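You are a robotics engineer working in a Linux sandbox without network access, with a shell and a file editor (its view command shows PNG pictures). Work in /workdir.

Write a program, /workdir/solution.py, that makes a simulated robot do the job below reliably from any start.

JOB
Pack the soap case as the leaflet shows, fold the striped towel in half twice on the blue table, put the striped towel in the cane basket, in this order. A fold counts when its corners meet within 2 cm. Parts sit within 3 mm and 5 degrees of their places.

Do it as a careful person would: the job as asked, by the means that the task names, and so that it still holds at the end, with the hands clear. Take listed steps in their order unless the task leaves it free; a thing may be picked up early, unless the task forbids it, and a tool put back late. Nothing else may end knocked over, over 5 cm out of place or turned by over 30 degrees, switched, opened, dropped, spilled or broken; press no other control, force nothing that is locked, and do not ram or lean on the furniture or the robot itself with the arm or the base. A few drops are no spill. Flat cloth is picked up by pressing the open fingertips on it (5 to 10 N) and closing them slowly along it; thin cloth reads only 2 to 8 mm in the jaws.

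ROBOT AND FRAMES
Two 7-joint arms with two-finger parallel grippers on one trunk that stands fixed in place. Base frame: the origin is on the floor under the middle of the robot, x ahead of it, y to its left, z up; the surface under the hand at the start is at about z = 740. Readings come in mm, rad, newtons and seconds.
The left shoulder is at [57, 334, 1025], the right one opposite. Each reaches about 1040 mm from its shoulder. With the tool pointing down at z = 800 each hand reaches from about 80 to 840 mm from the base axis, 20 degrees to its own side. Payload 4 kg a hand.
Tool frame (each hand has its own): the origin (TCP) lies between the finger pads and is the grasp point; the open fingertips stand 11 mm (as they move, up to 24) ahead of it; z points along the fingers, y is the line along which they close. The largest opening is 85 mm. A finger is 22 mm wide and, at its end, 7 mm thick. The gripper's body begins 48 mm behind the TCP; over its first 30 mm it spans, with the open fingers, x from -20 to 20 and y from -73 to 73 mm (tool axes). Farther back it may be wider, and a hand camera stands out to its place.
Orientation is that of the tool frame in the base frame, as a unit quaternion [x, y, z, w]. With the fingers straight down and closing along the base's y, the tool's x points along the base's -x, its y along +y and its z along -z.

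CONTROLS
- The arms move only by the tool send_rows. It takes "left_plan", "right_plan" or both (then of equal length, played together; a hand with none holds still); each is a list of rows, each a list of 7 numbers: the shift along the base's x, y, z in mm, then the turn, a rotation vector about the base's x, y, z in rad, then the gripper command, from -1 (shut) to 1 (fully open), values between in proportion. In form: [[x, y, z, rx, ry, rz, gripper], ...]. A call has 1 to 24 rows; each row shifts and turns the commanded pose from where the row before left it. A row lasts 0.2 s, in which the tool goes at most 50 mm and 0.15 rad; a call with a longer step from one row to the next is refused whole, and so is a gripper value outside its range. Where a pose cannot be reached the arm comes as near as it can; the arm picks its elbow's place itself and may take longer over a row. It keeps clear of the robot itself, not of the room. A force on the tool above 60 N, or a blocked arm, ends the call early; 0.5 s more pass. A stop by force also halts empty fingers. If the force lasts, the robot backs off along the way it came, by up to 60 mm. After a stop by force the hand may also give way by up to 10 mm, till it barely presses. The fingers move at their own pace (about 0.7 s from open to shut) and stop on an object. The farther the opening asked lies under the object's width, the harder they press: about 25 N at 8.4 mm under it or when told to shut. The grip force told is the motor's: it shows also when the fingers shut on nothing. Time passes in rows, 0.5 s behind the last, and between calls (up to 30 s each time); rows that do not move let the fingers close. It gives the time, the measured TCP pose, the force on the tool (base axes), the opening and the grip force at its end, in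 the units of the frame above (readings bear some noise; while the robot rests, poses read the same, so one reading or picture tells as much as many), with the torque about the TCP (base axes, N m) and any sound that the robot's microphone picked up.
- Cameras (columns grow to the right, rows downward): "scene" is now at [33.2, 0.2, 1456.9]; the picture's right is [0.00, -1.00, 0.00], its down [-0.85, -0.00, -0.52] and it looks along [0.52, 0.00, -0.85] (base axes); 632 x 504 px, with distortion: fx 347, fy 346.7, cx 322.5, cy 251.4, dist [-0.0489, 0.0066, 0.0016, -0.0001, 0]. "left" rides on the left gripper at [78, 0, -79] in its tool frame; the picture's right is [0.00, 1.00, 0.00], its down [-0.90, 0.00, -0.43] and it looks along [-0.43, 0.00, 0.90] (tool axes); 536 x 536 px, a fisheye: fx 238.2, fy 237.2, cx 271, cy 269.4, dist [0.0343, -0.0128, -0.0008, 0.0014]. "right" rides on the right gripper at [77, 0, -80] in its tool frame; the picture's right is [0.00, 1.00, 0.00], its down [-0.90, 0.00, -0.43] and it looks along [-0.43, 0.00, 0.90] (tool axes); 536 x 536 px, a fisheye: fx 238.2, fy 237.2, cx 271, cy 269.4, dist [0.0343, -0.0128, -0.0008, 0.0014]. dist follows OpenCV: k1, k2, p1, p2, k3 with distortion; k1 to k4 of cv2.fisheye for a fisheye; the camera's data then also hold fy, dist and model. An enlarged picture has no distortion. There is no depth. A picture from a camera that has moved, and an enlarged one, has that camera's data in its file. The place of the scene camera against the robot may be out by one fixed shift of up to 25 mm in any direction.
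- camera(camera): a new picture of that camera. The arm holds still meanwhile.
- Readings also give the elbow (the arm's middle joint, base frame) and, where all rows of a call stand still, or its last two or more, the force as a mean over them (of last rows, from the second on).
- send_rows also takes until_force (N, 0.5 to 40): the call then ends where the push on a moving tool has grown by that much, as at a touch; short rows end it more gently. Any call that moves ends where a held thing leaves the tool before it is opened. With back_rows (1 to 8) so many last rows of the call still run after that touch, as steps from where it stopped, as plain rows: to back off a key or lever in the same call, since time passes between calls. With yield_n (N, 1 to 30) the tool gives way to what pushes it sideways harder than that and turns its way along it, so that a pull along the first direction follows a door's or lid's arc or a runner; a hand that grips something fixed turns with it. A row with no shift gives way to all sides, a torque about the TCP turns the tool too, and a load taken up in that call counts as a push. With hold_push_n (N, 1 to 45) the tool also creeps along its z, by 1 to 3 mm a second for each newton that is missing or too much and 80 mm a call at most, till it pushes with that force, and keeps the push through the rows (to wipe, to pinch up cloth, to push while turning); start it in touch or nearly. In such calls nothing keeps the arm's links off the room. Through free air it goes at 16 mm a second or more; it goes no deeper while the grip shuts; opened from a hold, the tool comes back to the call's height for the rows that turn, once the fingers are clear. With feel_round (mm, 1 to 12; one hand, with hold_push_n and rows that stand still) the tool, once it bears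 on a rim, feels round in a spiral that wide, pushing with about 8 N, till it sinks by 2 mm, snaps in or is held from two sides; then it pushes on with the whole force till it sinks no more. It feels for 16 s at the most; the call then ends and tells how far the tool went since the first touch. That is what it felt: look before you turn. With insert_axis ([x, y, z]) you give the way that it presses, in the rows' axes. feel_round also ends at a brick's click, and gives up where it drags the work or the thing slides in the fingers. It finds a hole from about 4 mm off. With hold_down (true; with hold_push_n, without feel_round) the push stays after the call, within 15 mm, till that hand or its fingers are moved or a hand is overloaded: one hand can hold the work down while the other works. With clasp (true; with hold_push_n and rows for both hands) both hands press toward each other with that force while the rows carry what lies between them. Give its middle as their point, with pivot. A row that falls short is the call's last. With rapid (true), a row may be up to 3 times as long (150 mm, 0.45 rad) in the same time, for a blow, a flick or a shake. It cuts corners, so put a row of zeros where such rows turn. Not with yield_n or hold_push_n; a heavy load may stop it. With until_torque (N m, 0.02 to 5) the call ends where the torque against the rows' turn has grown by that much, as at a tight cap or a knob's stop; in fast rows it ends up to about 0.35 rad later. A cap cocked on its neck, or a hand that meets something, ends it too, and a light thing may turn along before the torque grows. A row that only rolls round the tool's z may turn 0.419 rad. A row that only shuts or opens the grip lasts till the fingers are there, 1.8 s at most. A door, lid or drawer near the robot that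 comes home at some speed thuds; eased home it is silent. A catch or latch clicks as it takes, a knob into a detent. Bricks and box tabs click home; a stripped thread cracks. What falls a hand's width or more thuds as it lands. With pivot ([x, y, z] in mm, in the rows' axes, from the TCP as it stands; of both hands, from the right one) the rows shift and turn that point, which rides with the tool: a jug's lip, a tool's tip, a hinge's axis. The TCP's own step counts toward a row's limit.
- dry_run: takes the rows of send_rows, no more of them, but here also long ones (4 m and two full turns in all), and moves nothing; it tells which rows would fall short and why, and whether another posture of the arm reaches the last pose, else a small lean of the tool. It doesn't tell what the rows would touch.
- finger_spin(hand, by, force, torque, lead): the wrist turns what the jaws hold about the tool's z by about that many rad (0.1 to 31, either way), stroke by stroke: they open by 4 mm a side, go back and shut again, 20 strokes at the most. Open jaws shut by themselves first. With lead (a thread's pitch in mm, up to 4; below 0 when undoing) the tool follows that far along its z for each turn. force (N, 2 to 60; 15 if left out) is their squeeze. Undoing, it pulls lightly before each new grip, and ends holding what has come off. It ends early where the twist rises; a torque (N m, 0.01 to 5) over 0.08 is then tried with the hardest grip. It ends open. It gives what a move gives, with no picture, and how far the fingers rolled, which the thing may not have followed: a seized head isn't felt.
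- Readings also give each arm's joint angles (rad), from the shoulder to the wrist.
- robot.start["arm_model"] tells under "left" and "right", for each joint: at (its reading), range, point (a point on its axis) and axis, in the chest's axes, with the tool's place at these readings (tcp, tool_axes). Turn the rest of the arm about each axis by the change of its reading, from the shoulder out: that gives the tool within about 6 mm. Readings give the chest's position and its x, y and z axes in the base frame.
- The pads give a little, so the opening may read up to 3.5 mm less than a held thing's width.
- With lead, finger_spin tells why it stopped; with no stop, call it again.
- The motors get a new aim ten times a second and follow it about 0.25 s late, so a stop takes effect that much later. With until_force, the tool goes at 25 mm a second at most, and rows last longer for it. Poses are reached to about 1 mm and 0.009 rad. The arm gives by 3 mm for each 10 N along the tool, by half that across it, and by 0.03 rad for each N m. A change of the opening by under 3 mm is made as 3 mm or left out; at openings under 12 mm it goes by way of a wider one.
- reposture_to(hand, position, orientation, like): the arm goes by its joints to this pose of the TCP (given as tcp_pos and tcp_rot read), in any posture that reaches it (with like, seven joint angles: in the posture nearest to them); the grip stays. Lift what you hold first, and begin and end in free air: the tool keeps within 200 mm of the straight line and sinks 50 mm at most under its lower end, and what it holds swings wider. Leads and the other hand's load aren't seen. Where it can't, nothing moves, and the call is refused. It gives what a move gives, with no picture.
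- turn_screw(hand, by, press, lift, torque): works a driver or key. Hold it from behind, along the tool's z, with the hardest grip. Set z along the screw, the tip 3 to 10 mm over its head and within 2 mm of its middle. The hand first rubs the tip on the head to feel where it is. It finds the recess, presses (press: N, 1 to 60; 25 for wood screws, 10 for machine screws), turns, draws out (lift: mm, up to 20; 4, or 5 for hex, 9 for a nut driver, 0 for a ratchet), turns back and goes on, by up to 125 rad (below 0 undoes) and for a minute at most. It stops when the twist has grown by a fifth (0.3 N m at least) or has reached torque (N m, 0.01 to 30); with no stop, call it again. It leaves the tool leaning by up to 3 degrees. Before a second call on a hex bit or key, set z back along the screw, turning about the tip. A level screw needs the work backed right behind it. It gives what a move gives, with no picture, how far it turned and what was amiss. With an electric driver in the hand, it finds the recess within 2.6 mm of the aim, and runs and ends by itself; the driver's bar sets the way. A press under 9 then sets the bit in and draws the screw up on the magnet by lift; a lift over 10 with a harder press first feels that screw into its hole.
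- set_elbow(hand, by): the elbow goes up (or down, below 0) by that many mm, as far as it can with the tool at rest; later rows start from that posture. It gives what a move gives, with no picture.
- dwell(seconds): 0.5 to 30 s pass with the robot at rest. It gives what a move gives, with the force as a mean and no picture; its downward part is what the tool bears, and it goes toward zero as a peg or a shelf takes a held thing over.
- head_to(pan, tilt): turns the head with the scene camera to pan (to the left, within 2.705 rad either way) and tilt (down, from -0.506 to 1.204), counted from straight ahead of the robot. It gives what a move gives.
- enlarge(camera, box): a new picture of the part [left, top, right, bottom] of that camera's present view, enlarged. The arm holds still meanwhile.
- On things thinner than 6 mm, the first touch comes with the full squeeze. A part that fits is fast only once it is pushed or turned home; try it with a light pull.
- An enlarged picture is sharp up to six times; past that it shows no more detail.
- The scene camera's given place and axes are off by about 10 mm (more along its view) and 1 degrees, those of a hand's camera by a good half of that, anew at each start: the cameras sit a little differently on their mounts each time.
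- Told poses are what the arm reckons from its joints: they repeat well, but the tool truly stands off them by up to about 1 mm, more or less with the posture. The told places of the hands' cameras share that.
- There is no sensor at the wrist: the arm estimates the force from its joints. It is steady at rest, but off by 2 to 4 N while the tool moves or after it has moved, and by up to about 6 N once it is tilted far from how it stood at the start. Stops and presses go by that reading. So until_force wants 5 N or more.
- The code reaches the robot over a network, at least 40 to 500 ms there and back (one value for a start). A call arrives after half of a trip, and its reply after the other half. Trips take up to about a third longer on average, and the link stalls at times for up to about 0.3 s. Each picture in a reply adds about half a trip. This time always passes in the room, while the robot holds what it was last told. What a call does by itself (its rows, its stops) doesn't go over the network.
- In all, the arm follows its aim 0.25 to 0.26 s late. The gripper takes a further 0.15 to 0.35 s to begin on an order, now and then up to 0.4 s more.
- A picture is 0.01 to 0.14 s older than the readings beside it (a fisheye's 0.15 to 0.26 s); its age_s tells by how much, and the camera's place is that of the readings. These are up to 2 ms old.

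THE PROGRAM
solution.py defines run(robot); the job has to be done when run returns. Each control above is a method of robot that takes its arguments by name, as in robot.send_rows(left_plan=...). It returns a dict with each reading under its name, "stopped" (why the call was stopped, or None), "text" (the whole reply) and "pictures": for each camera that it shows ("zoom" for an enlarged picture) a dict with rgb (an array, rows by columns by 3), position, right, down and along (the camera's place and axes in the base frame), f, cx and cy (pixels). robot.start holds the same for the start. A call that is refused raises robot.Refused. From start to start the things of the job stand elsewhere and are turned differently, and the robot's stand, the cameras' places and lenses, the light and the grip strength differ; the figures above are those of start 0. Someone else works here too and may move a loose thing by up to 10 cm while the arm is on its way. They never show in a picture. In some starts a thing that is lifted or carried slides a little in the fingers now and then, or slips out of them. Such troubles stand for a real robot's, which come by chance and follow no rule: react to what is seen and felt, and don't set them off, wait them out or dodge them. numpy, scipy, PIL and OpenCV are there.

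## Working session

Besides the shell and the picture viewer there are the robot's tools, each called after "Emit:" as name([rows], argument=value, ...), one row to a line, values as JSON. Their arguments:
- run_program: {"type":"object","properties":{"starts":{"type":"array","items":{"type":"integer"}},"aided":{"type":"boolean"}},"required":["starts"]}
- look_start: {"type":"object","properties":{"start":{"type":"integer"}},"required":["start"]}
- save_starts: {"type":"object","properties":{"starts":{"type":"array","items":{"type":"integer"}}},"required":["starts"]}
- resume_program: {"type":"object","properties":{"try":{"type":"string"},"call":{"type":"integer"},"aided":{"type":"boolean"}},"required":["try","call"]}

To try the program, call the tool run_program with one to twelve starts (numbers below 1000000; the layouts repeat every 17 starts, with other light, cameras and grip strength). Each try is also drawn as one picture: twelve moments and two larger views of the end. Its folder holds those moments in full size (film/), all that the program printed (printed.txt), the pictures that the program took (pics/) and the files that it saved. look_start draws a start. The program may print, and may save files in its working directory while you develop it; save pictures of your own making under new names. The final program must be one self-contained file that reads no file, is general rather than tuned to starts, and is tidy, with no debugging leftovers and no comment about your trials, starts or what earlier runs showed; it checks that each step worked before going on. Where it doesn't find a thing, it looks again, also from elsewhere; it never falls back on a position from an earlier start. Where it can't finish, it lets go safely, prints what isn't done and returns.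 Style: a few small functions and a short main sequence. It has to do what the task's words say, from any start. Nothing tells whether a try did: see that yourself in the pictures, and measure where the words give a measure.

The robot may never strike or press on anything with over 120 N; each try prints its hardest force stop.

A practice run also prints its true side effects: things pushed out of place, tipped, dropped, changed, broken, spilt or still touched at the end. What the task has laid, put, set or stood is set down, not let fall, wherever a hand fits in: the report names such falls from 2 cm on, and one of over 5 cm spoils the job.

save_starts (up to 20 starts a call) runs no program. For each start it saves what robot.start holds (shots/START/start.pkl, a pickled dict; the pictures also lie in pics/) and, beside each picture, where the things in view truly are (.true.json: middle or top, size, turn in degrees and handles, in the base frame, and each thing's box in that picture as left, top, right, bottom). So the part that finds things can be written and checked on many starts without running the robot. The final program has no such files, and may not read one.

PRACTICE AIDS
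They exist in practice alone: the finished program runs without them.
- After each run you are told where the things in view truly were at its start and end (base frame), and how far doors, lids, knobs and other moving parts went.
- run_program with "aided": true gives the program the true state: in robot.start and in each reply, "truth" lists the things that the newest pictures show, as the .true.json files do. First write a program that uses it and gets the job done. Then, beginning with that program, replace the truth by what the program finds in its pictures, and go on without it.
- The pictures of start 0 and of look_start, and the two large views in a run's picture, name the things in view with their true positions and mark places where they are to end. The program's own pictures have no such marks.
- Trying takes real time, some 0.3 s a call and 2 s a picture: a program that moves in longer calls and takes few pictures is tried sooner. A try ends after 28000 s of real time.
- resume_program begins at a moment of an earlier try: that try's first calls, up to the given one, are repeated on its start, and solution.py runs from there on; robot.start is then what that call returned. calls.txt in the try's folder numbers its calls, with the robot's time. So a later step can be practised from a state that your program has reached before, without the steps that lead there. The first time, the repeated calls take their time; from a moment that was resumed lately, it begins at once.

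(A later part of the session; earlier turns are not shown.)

```bash
cd /workdir; cat src/b_vision.py; cat src/e_cloth.py
```

```text
# ---------------------------------------------------------------- the things

# A part's frame lies in the middle of its underside, with x along its length. top is the height at which its footprint
# shows, span its width between the jaws and tips how high above its underside the fingers end.
Part = namedtuple('Part', 'name colour length width top span tips hull')
SOAP = solid(33, 52, 4, (0, 4), (1.2, 1.2), (4, 0), (30, 0), (32.8, 1.2), (34, 4))
CASE = Part('soap case', 'copper', 175, 79, 28, 0, 0, solid(175, 79, 0, (0, 0), (20.5, 0), (32, 3.5)))
LID = Part('lid', 'copper', 175, 79, 30, 79, 8, solid(175, 79, 0, (0, 0), (30, 0), (35, 6)))
STRAINER = Part('strainer', 'grey', 161, 65, 6, 4, 14, solid(161, 65, 0, (6, 0)))
LAUREL = Part('laurel soap', 'green', 33, 52, 28, 52, 23.5, SOAP)
ROSE = Part('rose soap', 'pink', 33, 52, 28, 52, 23.5, SOAP)
PUMICE = Part('pumice stone', 'grey', 40, 40, 26, 40, 16, solid(40, 40, 20, (0, 3), (8, 0), (26, 0), (34, 3.3)))
HENNA = Part('henna pot', 'gold', 30, 30, 33, 30, 17, solid(30, 30, 15, (0, 2.3), (2, 1.3), (27, 0), (32, 0), (35, 2)))
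TOWEL = Part('towel', 'cloth', 283, 401, 1, 0, 0, solid(283, 401, 0, (1, 0)))
STRIP = Part('towel folded once', 'cloth', 142, 408, 3, 0, 0, solid(142, 408, 0, (3, 0)))
PACKET = Part('towel folded twice', 'cloth', 200, 143, 6, 0, 0, solid(200, 143, 0, (6, 0)))
BASKET = Part('basket', 'cane', 290, 216, 38, 0, 0, solid(290, 216, 12, (38, 0)))
HOLES = np.array([(side * (11 + 9.8 * i), 11.16 * j, 6) for side in (1, -1) for i in range(7) for j in range(-2, 3)])

# The leaflet: each part, in order, with its place in the case.
LEAFLET = ((STRAINER, (0, 0, 4)), (LAUREL, (-61.5, 0, 10)), (ROSE, (-22, 0, 10)), (PUMICE, (25, 0, 10)),
           (HENNA, (63.3, 0, 10)), (LID, (0, 0, 22)))
RIM = 32

# Warmth and greenness (see chroma) of each material, counted from those of the table top.
COLOURS = {'table': (0, 0), 'grey': (.48, -.02), 'copper': (1.2, -.08), 'green': (.82, .2), 'pink': (.68, -.22),
           'gold': (1.34, .22), 'teal': (-.7, .3), 'red': (1.2, -.42), 'bleached': (.42, -.14)}
CANE, CREAM = (.9, .05), .5
COLOUR_SPREAD = (.2, .08)


# ---------------------------------------------------------------- seeing

Cloth = namedtuple('Cloth', 'frame size edges')


def chroma(rgb):
    """Warmth and greenness of each pixel; neither depends on how brightly it is lit."""
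    r, g, b = np.moveaxis(np.log(np.maximum(rgb, 0) + 8), -1, 0)
    return np.stack([r - b, g - (r + b) / 2], -1)


class View:
    """A picture with its camera. mount corrects the told place of the camera, table is the table's colour in it."""

    def __init__(self, picture, mount=np.zeros(6), table=None):
        self.rgb = np.asarray(picture['rgb'], np.float32)
        u, _, vt = np.linalg.svd(np.array([picture['right'], picture['down'], picture['along']]).T)
        self.told = pose(picture['position'], u @ vt)
        self.frame = nudge(self.told, mount)
        self.focal = np.array([picture['f'], picture.get('fy', picture['f'])])
        self.centre = np.array([picture['cx'], picture['cy']])
        self.fisheye = picture.get('model') == 'fisheye'
        self.dist = np.array(picture.get('dist', [0] * 5), float)
        self.table = self.table_colour() if table is None else table

    def table_colour(self):
        colours = chroma(cv2.blur(self.rgb, (5, 5)))[self.rgb.min(-1) > 30]
        warmth = colours[:, 0]
        return np.median(colours[warmth < np.percentile(warmth, 3) + .12], 0)

    def project(self, points, frame=None):
        frame = self.frame if frame is None else frame
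        x, y, z = np.moveaxis((np.asarray(points, float) - frame[:3, 3]) @ frame[:3, :3], -1, 0)
        if self.fisheye:
            radius = np.maximum(np.hypot(x, y), 1e-9)
            angle = np.arctan2(radius, z)
            scale = angle * np.polyval([*self.dist[::-1], 1], angle ** 2) / radius
            return np.stack([x * scale, y * scale], -1) * self.focal + self.centre
        x, y = x / np.maximum(z, 1), y / np.maximum(z, 1)
        k1, k2, p1, p2, k3 = self.dist
        r2 = np.minimum(x * x + y * y, 3)
        scale = np.polyval([k3, k2, k1, 1], r2)
        return np.stack([x * scale + 2 * p1 * x * y + p2 * (r2 + 2 * x * x),
                         y * scale + p1 * (r2 + 2 * y * y) + 2 * p2 * x * y], -1) * self.focal + self.centre

    def sample(self, points):
        """The picture's colours at a 2-d array of points; black where they are out of view."""
        pixels = self.project(points).astype(np.float32)
        return cv2.remap(self.rgb, pixels[..., 0], pixels[..., 1], cv2.INTER_CUBIC)

    def share(self, rgb):
        """For each material, how surely each pixel shows it."""
        colours = chroma(rgb) - self.table
        fits = {name: np.exp(-(((colours - c) / COLOUR_SPREAD) ** 2).sum(-1) / 2) for name, c in COLOURS.items()}
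        fits['pink'] += 2 * fits.pop('bleached') * (rgb[..., 0] > 215)
        fits['gold'] += fits.pop('teal')
        total = sum(fits.values()) + .02
        fits['glare'] = total * (rgb[..., :2].min(-1) > 190)
        fits['cloth'] = (fits['grey'] + fits['pink'] + fits['red']) * (rgb[..., 0] > 60)
        fits['cane'] = total * np.exp(-(((colours - CANE) / COLOUR_SPREAD) ** 2).sum(-1) / 2)
        return {name: (fit / total * (rgb.max(-1) > 18)).astype(np.float32) for name, fit in fits.items()}

    def contrast(self, rgb):
        """Zero on the table, in shade or not, and above zero on everything that lies on it."""
        return abs((rgb[..., 0] + 8) * np.exp(-self.table[0]) - (rgb[..., 2] + 8))

    def cast(self, points, height=0.0):
        """Where the rays through these points meet a level plane."""
        rays = np.asarray(points) - self.frame[:3, 3]
        return self.frame[:3, 3] + rays * ((TABLE + height - self.frame[2, 3]) / rays[..., 2:])


def grid(frame, half_x, half_y, step):
    """Points in a frame's xy plane; rows run along its x."""
    x, y = np.meshgrid(np.arange(-half_x, half_x + 1e-6, step), np.arange(-half_y, half_y + 1e-6, step), indexing='ij')
    return apply(frame, np.stack([x, y, 0 * x], -1))


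def silhouette(view, hull, frame):
    """Points of a convex model that form its outline in the view, and the outline's outward directions on the table."""
    hull = np.array(hull, float)
    shadow = view.cast(apply(frame, hull))
    order = cv2.convexHull(np.float32(shadow[:, :2]), returnPoints=False).ravel()
    corners, sides = hull[order], np.roll(shadow[order], -1, 0) - shadow[order]
    lengths = np.linalg.norm(sides, axis=1)
    places = np.interp((np.arange(160) + .5) / 160 * lengths.sum(), np.r_[0, lengths.cumsum()], np.arange(len(order) + 1))
    side = places.astype(int)
    points = corners[side] + (places - side)[:, None] * (np.roll(corners, -1, 0) - corners)[side]
    return points, np.cross(sides[side] / lengths[side, None], Z)


def spot(view, part, around, reach):
    """The pose within reach of a point where the part's outline suits the colours best, or None."""
    step = 2 if part.width < 100 else 4
    half = step * int((np.hypot(part.length, part.width) / 2 + 32) / step)
    points = grid(standing(around, 0, part.top), reach + half, reach + half, step)
    share = view.share(view.sample(points))
    own = share[part.colour]
    if part in (CASE, LID, STRAINER, HENNA):
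        own = np.maximum(own, share['glare'] * np.clip(cv2.blur(own, (17, 17)) * 20, 0, 1))
    extra = 0 * own
    if part.colour == 'copper':
        knob = np.clip(cv2.blur(share['gold'], (21, 21)) * 7, 0, 1)
        extra = (knob - 1 if part is LID else -knob) * .6
        own = own + share['gold']
    best = (.75, None)
    for yaw in np.arange(0, np.pi, np.pi / 30) if part.length != part.width else [0]:
        edge, normals = (a[::4] for a in silhouette(view, part.hull, standing(around, yaw)))
        edge = view.cast(apply(standing(around, yaw), edge), part.top)
        outside = (grid(standing(around, 0), half, half, step) @ normals.T - (edge * normals).sum(1)).max(-1)
        inner = (outside < -1) & (outside > (-8 if part is CASE else -99))
        ring = (outside > 2) & (outside < 12)
        inner, ring = (np.float32(m / m.sum()) for m in (inner, ring))
        score = cv2.filter2D(own, -1, inner - ring / 2) + cv2.filter2D(share['table'], -1, (ring - inner) / 2) + extra
        score[np.abs(points[..., :2] - around[:2]).max(-1) > reach] = 0
        index = np.unravel_index(score.argmax(), score.shape)
        if score[index] > best[0]:
            best = score[index], standing(points[index], wrap(yaw, np.pi))
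    spot.score = best[0]  # dev
    return best[1]


def peak(curves):
    """Place and height of each row's maximum, between samples."""
    rows, index = np.arange(len(curves)), curves[:, 1:-1].argmax(1) + 1
    a, b, c = (curves[rows, index + k] for k in (-1, 0, 1))
    return index + np.clip((a - c) / np.minimum(2 * (a - 2 * b + c), -1e-9), -1, 1), b


def varied(frame, free, values):
    step = np.zeros(6)
    step[list(free)] = values
    return nudge(frame, step)


def trace(view, part, frame, free=(0, 1, 5), searches=(8, 4, 2, 1.5), shown=None, on_table=True):
    """Fit the part's outline to the picture's edges. Gives the pose and the share of the outline that was met.

    free lists the steps of nudge() that may change; shown picks the model points that nothing hides."""
    free = [k for k in free if k != 5 or part.length != part.width]
    scale = np.array([1 if k < 3 else .02 for k in free])
    for search in searches:
        points, normals = silhouette(view, part.hull, frame)
        if shown:
            points, normals = points[shown(points)], normals[shown(points)]
        start = view.cast(apply(frame, points))
        offsets = np.arange(-search - 1, search + 1.01, .25)
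        colours = cv2.GaussianBlur(view.sample(start[:, None] + normals[:, None] * offsets[:, None]), (9, 1), 2)
        edges = -np.gradient(view.contrast(colours), axis=1) if on_table else np.linalg.norm(np.gradient(colours, axis=1), axis=2)
        index, strength = peak(edges)
        found, usual = offsets[0] + index * .25, max(np.median(strength), .3)
        weight = np.clip(strength / usual, 0, 1) * (abs(found) < search + .5)

        def moved(x):
            return ((view.cast(apply(varied(frame, free, x), points)) - start) * normals).sum(1)

        if search > 5:
            shifts = np.zeros((len(offsets[::4]) ** 2, len(free) + 1))
            shifts[:, :2] = grid(np.eye(4), search + 1, search + 1, 1).reshape(-1, 3)[:, :2]
            slopes = np.array([moved(unit) for unit in np.eye(len(free))])
            columns = np.clip((shifts[:, :-1] @ slopes - offsets[0]) / .25 + .5, 0, len(offsets) - 1).astype(int)
            best = shifts[np.tanh(edges[np.arange(len(points)), columns] / usual).sum(1).argmax(), :-1]
        else:
            best = least_squares(lambda x: np.r_[(moved(x) - found) * weight, x / scale * .05], 0 * scale,
                                 loss='cauchy', f_scale=search / 4, x_scale=scale).x
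        met, frame = np.mean((abs(moved(best) - found) < 1) & (weight > .3)), varied(frame, free, best)
    return frame, met


def find_holes(view, frame, search=4.0):
    """Model points and pixels of the strainer's holes that show near where this pose has them."""
    offsets = grid(np.eye(4), 7, 7, .5)
    model, pixels = [], []
    for hole in HOLES:
        patch = np.log(np.maximum(view.sample(apply(frame, hole + offsets)).mean(-1), 0) + 8)
        dark = cv2.GaussianBlur(patch, (0, 0), 4) - cv2.GaussianBlur(patch, (0, 0), 2)
        i, j = np.unravel_index(np.where(abs(offsets).max(-1) <= search, dark, -1).argmax(), dark.shape)
        (u, v), _ = peak(np.array([dark[i - 1:i + 2, j], dark[i, j - 1:j + 2]]))
        if dark[i, j] > .04 and abs(offsets[i, j]).max() < search:
            model.append(hole)
            pixels.append(view.project(apply(frame, hole + offsets[i, j] + [(u - 1) / 2, (v - 1) / 2, 0])))
    return np.array(model).reshape(-1, 3), np.array(pixels).reshape(-1, 2)


def fit_holes(view, frame, free=(0, 1, 2, 3, 4, 5)):
    """The strainer's pose from its holes, with the holes that agree; None if too few do."""
    for search in (4.5, 2.5):
        model, pixels = find_holes(view, frame, search)
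        if len(model) < 18:
            return None

        fit = least_squares(lambda x: (view.project(apply(varied(frame, free, x), model)) - pixels).ravel(),
                            np.zeros(len(free)), loss='cauchy', f_scale=search / 5, x_scale='jac')
        frame, good = varied(frame, free, fit.x), np.linalg.norm(fit.fun.reshape(-1, 2), axis=1) < 1
    return (frame, model[good], pixels[good]) if good.sum() >= 18 else None


def fit_mount(sightings):
    """How the camera truly sits on its hand, from (view, pose, holes, pixels) of the resting strainer."""
    first = sightings[0][1]
    yaw = heading(first[:, 0])

    def misfit(x):
        errors = []
        for view, frame, model, pixels in sightings:
            same_way = standing(x[6:8], x[8] + np.pi * (frame[:3, 0] @ first[:3, 0] < 0))
            errors.append(view.project(apply(same_way, model), nudge(view.told, x[:6])) - pixels)
        return np.concatenate(errors).ravel()

    fit = least_squares(misfit, np.r_[np.zeros(6), first[:2, 3], yaw], x_scale='jac')
    fit_mount.x = fit.x  # dev
    return fit.x[:6], np.sqrt(np.mean(fit.fun ** 2))



def cloth_edge(view, point, way, search=25):
    """Where cloth gives way to table on the line that runs outward through this point; None if not near it."""
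    offsets = np.arange(-search - 4, search + 4.1, .5)
    rgb = view.sample(point + offsets[:, None] * way + np.arange(-6, 7, 2)[:, None, None] * np.cross(Z, way))
    warmth = np.where(rgb.max(-1) > 20, np.minimum(chroma(rgb)[..., 0] - view.table[0], CREAM), CREAM).mean(0)
    slope = -np.gradient(cv2.GaussianBlur(warmth[None], (13, 1), 2), axis=1)
    index = peak(slope[:, 8:-8])[0][0] + 8
    inside, outside = warmth[int(index) - 7], warmth[int(index) + 7]
    return point + way * (offsets[0] + index / 2) if inside - outside > .15 and inside > CREAM / 2 else None


def fit_cloth(view, shape, frame):
    """Fit a slightly skew rectangle to the cloth's edges near its corners. None if too few of them show."""
    halves = np.array([shape.length, shape.width]) / 2
    for search in (30, 16):
        edges = []
        for axis, side, end, back in product((0, 1), (1, -1), (1, -1), (18, 36)):
            local = np.r_[np.where(np.arange(2) == axis, side * halves, end * (halves - back)), shape.top]
            edges.append((axis, side, cloth_edge(view, apply(frame, local), side * frame[:3, axis], search)))
        edges = [edge for edge in edges if edge[2] is not None]
        if len(edges) < 12:
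            return None

        def misfit(x):
            inverse = np.array([[1, 0, 0], [x[5], 1, 0]]) @ np.linalg.inv(varied(frame, (0, 1, 5), x[:3]))[:3]
            return [side * inverse[axis] @ [*point, 1] - x[3 + axis] for axis, side, point in edges]

        x = least_squares(misfit, np.r_[0, 0, 0, halves, 0], loss='soft_l1', f_scale=2, x_scale='jac').x
        frame, halves = varied(frame, (0, 1, 5), x[:3]), x[3:5]
    return Cloth(frame, 2 * halves, edges)


def unmoved(view, cloth):
    """Whether the cloth's edges, as far as they show, are still where they were measured."""
    axes = [axis for axis, side, point in cloth.edges
            if cloth_edge(view, point, side * cloth.frame[:3, axis], 12) is not None]
    min(axes.count(0), axes.count(1)) < 3 and log('   unmoved', axes.count(0), axes.count(1))  # dev
    return min(axes.count(0), axes.count(1)) >= 2


def stripe_near(view, point, way):
    """The middle of the thin red stripe that crosses the line through this point along way, or None."""
    offsets = np.arange(-20, 20, .5)
    points = point + offsets[:, None] * way + np.arange(-2, 3)[:, None, None] * np.cross(Z, way)
    redness = -chroma(view.sample(points))[..., 1].mean(0, keepdims=True)
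    index, height = peak(cv2.GaussianBlur(redness, (13, 1), 2) - np.median(redness))
    return point + way * (offsets[0] + index[0] / 2) if height[0] > .05 else None

# ---------------------------------------------------------------- handling cloth

def fingertips(point, height, rotation):
    """The tool pose that has the shut fingertips this high above a point of the table."""
    return pose(at(point, height) - rotation[:, 2] * 24, rotation)


def press(rig, plans, force):
    """Play rows while the hands press down. Cloth that springs out of the jaws ends a call; go on from there."""
    while next(iter(plans.values())):
        stop = rig.play(plans, hold_push_n=force)
        if not stop:
            return
        if 'left the tool' not in stop:
            raise Trouble('the fingers met something on the towel')
        done = int(re.search(r'row (\d+)', stop).group(1))
        plans = {hand: rows[done:] for hand, rows in plans.items()}


def work_jaws(rig, hands, openings, force, creep):
    """Take the jaws through these openings while they press down. With creep, the hand follows one finger."""
    plans = {hand: [] for hand in hands}
    for opening, hand in product(openings, hands):
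        shift = creep * (max(rig.asked[hand], 4) - max(opening, 4)) / 2
        rig.asked[hand] = opening
        plans[hand].append(rig.row(hand, shift))
    press(rig, plans, force)


def pinch(rig, cloth, grips, opening, force=7, creep=np.zeros(3)):
    """Press the open fingers on the cloth and close them slowly."""
    rig.asked.update({hand: opening for hand in grips})
    rig.move({hand: [raised(grip, CLEAR)] for hand, grip in grips.items()}, settle=2)
    if not unmoved(rig.look(next(iter(grips))), cloth):
        raise Trouble('the towel has moved')
    rig.move({hand: [raised(grip, 10)] for hand, grip in grips.items()})
    press(rig, {hand: [rig.row(hand)] * 8 for hand in grips}, force)
    work_jaws(rig, grips, [*np.linspace(opening, 15, round(opening / 6 - 1.5))[1:], 0, 0, 0, 0], force, creep)
    for _ in range(3):
        if min(rig.state[hand + '_grip_force'] for hand in grips) > 14:
            break
        rig.play({hand: [rig.row(hand, Z)] + [rig.row(hand)] * 4 for hand in grips})
    log('   pinch', *[(rig.opening(h), rig.state[h + '_grip_force']) for h in grips])  # dev
    if not holding(rig, grips):
        unpinch(rig, grips, opening, force, creep)
        raise Trouble('the fingers did not get hold of the towel')


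def unpinch(rig, hands, opening, force, creep):
    """Open the jaws while they press down, which draws the pinched ridge flat again."""
    press(rig, {hand: [rig.row(hand)] * 5 for hand in hands}, force)
    work_jaws(rig, hands, [*np.linspace(16, opening, round(opening / 8 - 1)), opening, opening], force, creep)


def holding(rig, hands):
    return all(rig.opening(hand) > 1.7 for hand in hands)


def check_held(rig, hands):
    if not holding(rig, hands):
        raise Trouble('the towel has slipped out')


def set_down(rig):
    """Lower what shut jaws may still hold till it is borne, and let go of it."""
    tools = {hand: rig.tool(hand) for hand in HANDS if not rig.asked[hand]}
    if tools:
        drop = min(tool[2, 3] for tool in tools.values()) - TABLE - 30
        onto_table = X * max(0, 450 - min(tool[0, 3] for tool in tools.values())) * (drop > CLEAR)
        paths = {hand: [pose(onto_table) @ tool, pose(onto_table - Z * drop) @ tool] for hand, tool in tools.items()}
        rig.play(rig.plan(paths, 20, 0), until_force=8)
        rig.jaws(min(85, max(map(rig.opening, tools)) + 35), *tools)
    for hand in HANDS:
        rig.rise(hand, 150)


def crease(point, yaw, height=0.0, tilt=0.0):
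    """The frame of a held crease: y runs along it, x is the way it is laid; tilt makes the fingertips trail."""
    return pose(at(point, height), turn(Z * yaw) @ lean(-X, tilt))


def carry(rig, grips, start, frames, **options):
    """Take the hands, which hold the cloth at grips, along with a frame that goes from start through frames."""
    rig.move({hand: [frame @ np.linalg.inv(start) @ grip for frame in frames] for hand, grip in grips.items()},
             **{'step': 20, **options})


def hands_off(rig, grips, start, point, yaw, tilt):
    """Open the jaws round the crease that they have brought to this point, and lift them off it."""
    rig.jaws(38, *grips, rows=4)
    carry(rig, grips, start, [crease(point + turn(Z * yaw) @ X * 20, yaw, 30, tilt), crease(point, yaw, 150)], step=25)
```

```bash
cd /workdir; cat dev/devtools.py dev/tw2.py dev/m4.py dev/m1.py; cat dev/tl.sh dev/logs.sh dev/last.sh
```

```text
# ---- dev tools
import os, pickle, traceback
START = int(os.getcwd().split('start')[-1].split('_')[0]) if '_start' in os.getcwd() else 0
KEPT = []; TRUE = {}
NAMES = {'soap case': 'copper soap case', 'lid': 'copper case lid', 'strainer': 'soap strainer'}
def log(*a):
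    with open('log.txt', 'a') as f: print(*a, file=f)
def keep(rig, camera, picture):
    import inspect
    KEPT.append(dict(tag='/'.join(f.function for f in inspect.stack()[2:5]), cam=camera, pic=picture, tool={h: rig.tool(h) for h in HANDS}, mount=rig.mount[LEFT], table=dict(rig.table), time=rig.state['time'], opening=rig.opening(LEFT), truth=dict(TRUE), notes=[]))
def sound(rig):
    return [l for l in rig.state['text'].split('\n') if 'sound' in l.lower() or 'click' in l.lower() or 'thud' in l.lower()]
def note(rig, tag, part, frame, before=None):
    KEPT[-1]['notes'].append((tag, part.name, frame))
    t = TRUE.get(NAMES.get(part.name, part.name)); s = ''
    if t: s += ' true%s' % (frame[:2, 3] - t['centre'][:2]).round(1)
    if before is not None: s += ' moved%s %.2f' % ((frame - before)[:2, 3].round(1), np.degrees(wrap(heading(frame[:, 0]) - heading(before[:, 0]), np.pi)))
    log('%.0f' % rig.state['time'], tag, part.name, s)
def report(rig, part, place, frame):
    c, t = TRUE.get('copper soap case'), TRUE.get(NAMES.get(part.name, part.name)); s = ''
    if c and t: s = 'true %s foot %d yaw %d tilt %d' % ((turn(-Z * heading(place[:, 0])) @ (np.array(t['centre']) - c['centre']))[:2].round(1), t['foot_top_z'][0], (t['yaw'] - c['yaw'] + 90) % 180 - 90, t['tilt'])
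    log('   =>', part.name, None if frame is None else (np.linalg.inv(place) @ frame)[:3, 3].round(1), frame is not None and round(misplaced(place, frame), 2), s)
def inhand(rig, part, want, seen, met):
    d = np.linalg.inv(want) @ seen; t = TRUE.get(NAMES.get(part.name, part.name)); s = ''
    KEPT[-1]['notes'].append(('inhand', part.name, want))
    if t: s = 'true %s tilt %d' % ((apply(np.linalg.inv(want), t['centre']) - Z * t['size'][2] / 2).round(1), t['tilt'])
    log('   in hand', d[:3, 3].round(1), np.degrees(Rotation.from_matrix(d[:3, :3]).as_rotvec()).round(1), round(met, 2), s)
def why(rig, paths):
    rows = rig.plan({h: p[-1:] for h, p in paths.items()}, 45, 0)
    log('  WHY', rig.robot.dry_run(**{h + '_plan': r[:24] for h, r in rows.items()})['text'][:330].replace('\n', ' '))
    for h in paths: log('     ', h, np.round(rig.state[h + '_tcp_pos']), paths[h][-1][:3, 3].round(), np.round(rig.state[h + '_joint angles'], 2))
class Spy:
    def __init__(self, robot): self.r = robot; self.start = robot.start; self.Refused = robot.Refused
    def __getattr__(self, name):
        def call(**kw):
            r = getattr(self.r, name)(**kw)
            if name in ('camera', 'enlarge'): TRUE.update({t['name']: t for t in r.get('truth') or []})
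            return r
        return call
def dev_run(robot, main):
    TRUE.update({t['name']: t for t in robot.start.get('truth') or []})
    try: main(Spy(robot))
    except Exception: log(' '.join(re.findall(r', in (\w+)', traceback.format_exc())), traceback.format_exc()[-90:].split('\n')[-2])
    robot.head_to(pan=2.6, tilt=-.4)
    pickle.dump(KEPT, open('data.pkl', 'wb'))
T = {}
def truth(rig, name='striped towel'):
    rig.robot.camera(camera='scene'); return TRUE.get(name)
def spread(c): return round(max(np.linalg.norm(p-q) for p in c for q in c))
def rel(rig, tag, yaw=0):
    if not TRUE: return
    t = truth(rig); c = np.array(t['own_corners'], float); m = c.mean(0); d = turn(Z*yaw)@X; e = np.cross(Z, d)
    log('  %d' % rig.state['time'], tag, ' '.join('%s(%d,%d,%d)' % (n, round((p-m)@d), round((p-m)@e), p[2]-741) for n, p in zip(('NL','NR','FR','FL'), c)), 'top', int(t['top_z']-741), 'S', spread(c))
def seen(rig, shape, frame, cloth):
    s = '%s %.2f' % (shape.name[-5:], spot.score)
    if cloth: s += ' size %s n%d' % (cloth.size.round(), len(cloth.edges))
    if TRUE and shape is BASKET: s += ' err %s' % (frame[:2, 3]-TRUE['hamam basket']['top'][:2]).round()
    if cloth and (abs(cloth.size-(shape.length, shape.width)).max() > 5 or len(cloth.edges) < 13) or spot.score < .9: log('  seen', s)
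def aimed(rig, k, P):
    if not TRUE: return
    c = np.array(TRUE['striped towel']['own_corners'], float); nl, nr, fr, fl = c; ey = flat(c[0]+c[3]-c[1]-c[2]) if k < 3 else Y; ex = np.cross(ey, Z); M = c.mean(0)
    W = {1: {LEFT: (fl+nl)/2-ey*16, RIGHT: (fr+nr)/2+ey*4}, 2: {LEFT: ex*(((nl+nr)/2)@ex-10)+ey*(((fr+fl)/2)@ey+2), RIGHT: M+ex*127-ey*6}, 3: {RIGHT: np.array([c[:, 0].max()-4, M[1], 0])}}[k]
    log('   aim err', *[np.round([(P[h]-W[h])@ex, (P[h]-W[h])@ey], 1) for h in P])
whole = run
def run(robot): dev_run(robot, whole)
def main(robot):
    rig = Rig(robot)
    rig.ready(RIGHT, (420, -380, 1040)); rig.ready(LEFT, (520, 340, 1040))
    pack_case(rig); log('done', rig.state['time'])
def run(robot): dev_run(robot, main)
#!/bin/bash
# one line per start for towel runs
for d in $(ls -d /workdir/runs/$1_start* | sort -t t -k3 -V); do f=$d/log.txt
echo "${d##*start} $(grep -v '^mount\|^ ' $f | head -1 | cut -c1-40) |$(grep ' hang ' $f | tail -1 | sed 's/.*hang//') |$(grep ' fold2' $f | sed 's/.*fold2//; s/,-*[0-9]*)/)/g; s/ [NF][LR]//g; s/top.*S/S/') | $(grep pinch $f | tail -1 | sed 's/.*pinch//') $(grep hang3 $f | sed 's/.*S/S/')$(grep END $f | sed 's/.*END//; s/,-*[0-9]*)/)/g; s/ [NF][LR]//g; s/ top/ t/') $(grep -h 'TROUBLE\|dev_run\|STOPPED' $f | cut -c1-90)"; done
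#!/bin/bash
for d in $(ls -d /workdir/runs/$1_start* | sort -t t -k3 -V); do echo "== ${d##*start}"; grep -v "${2:-zzzz}" $d/log.txt | cut -c1-${3:-330}; done
#!/bin/bash
d=$(ls -d /workdir/runs/* | sort | tail -1); date -u +%H:%M; echo ${d##*/}; cut -c1-200 $d/log.txt
```

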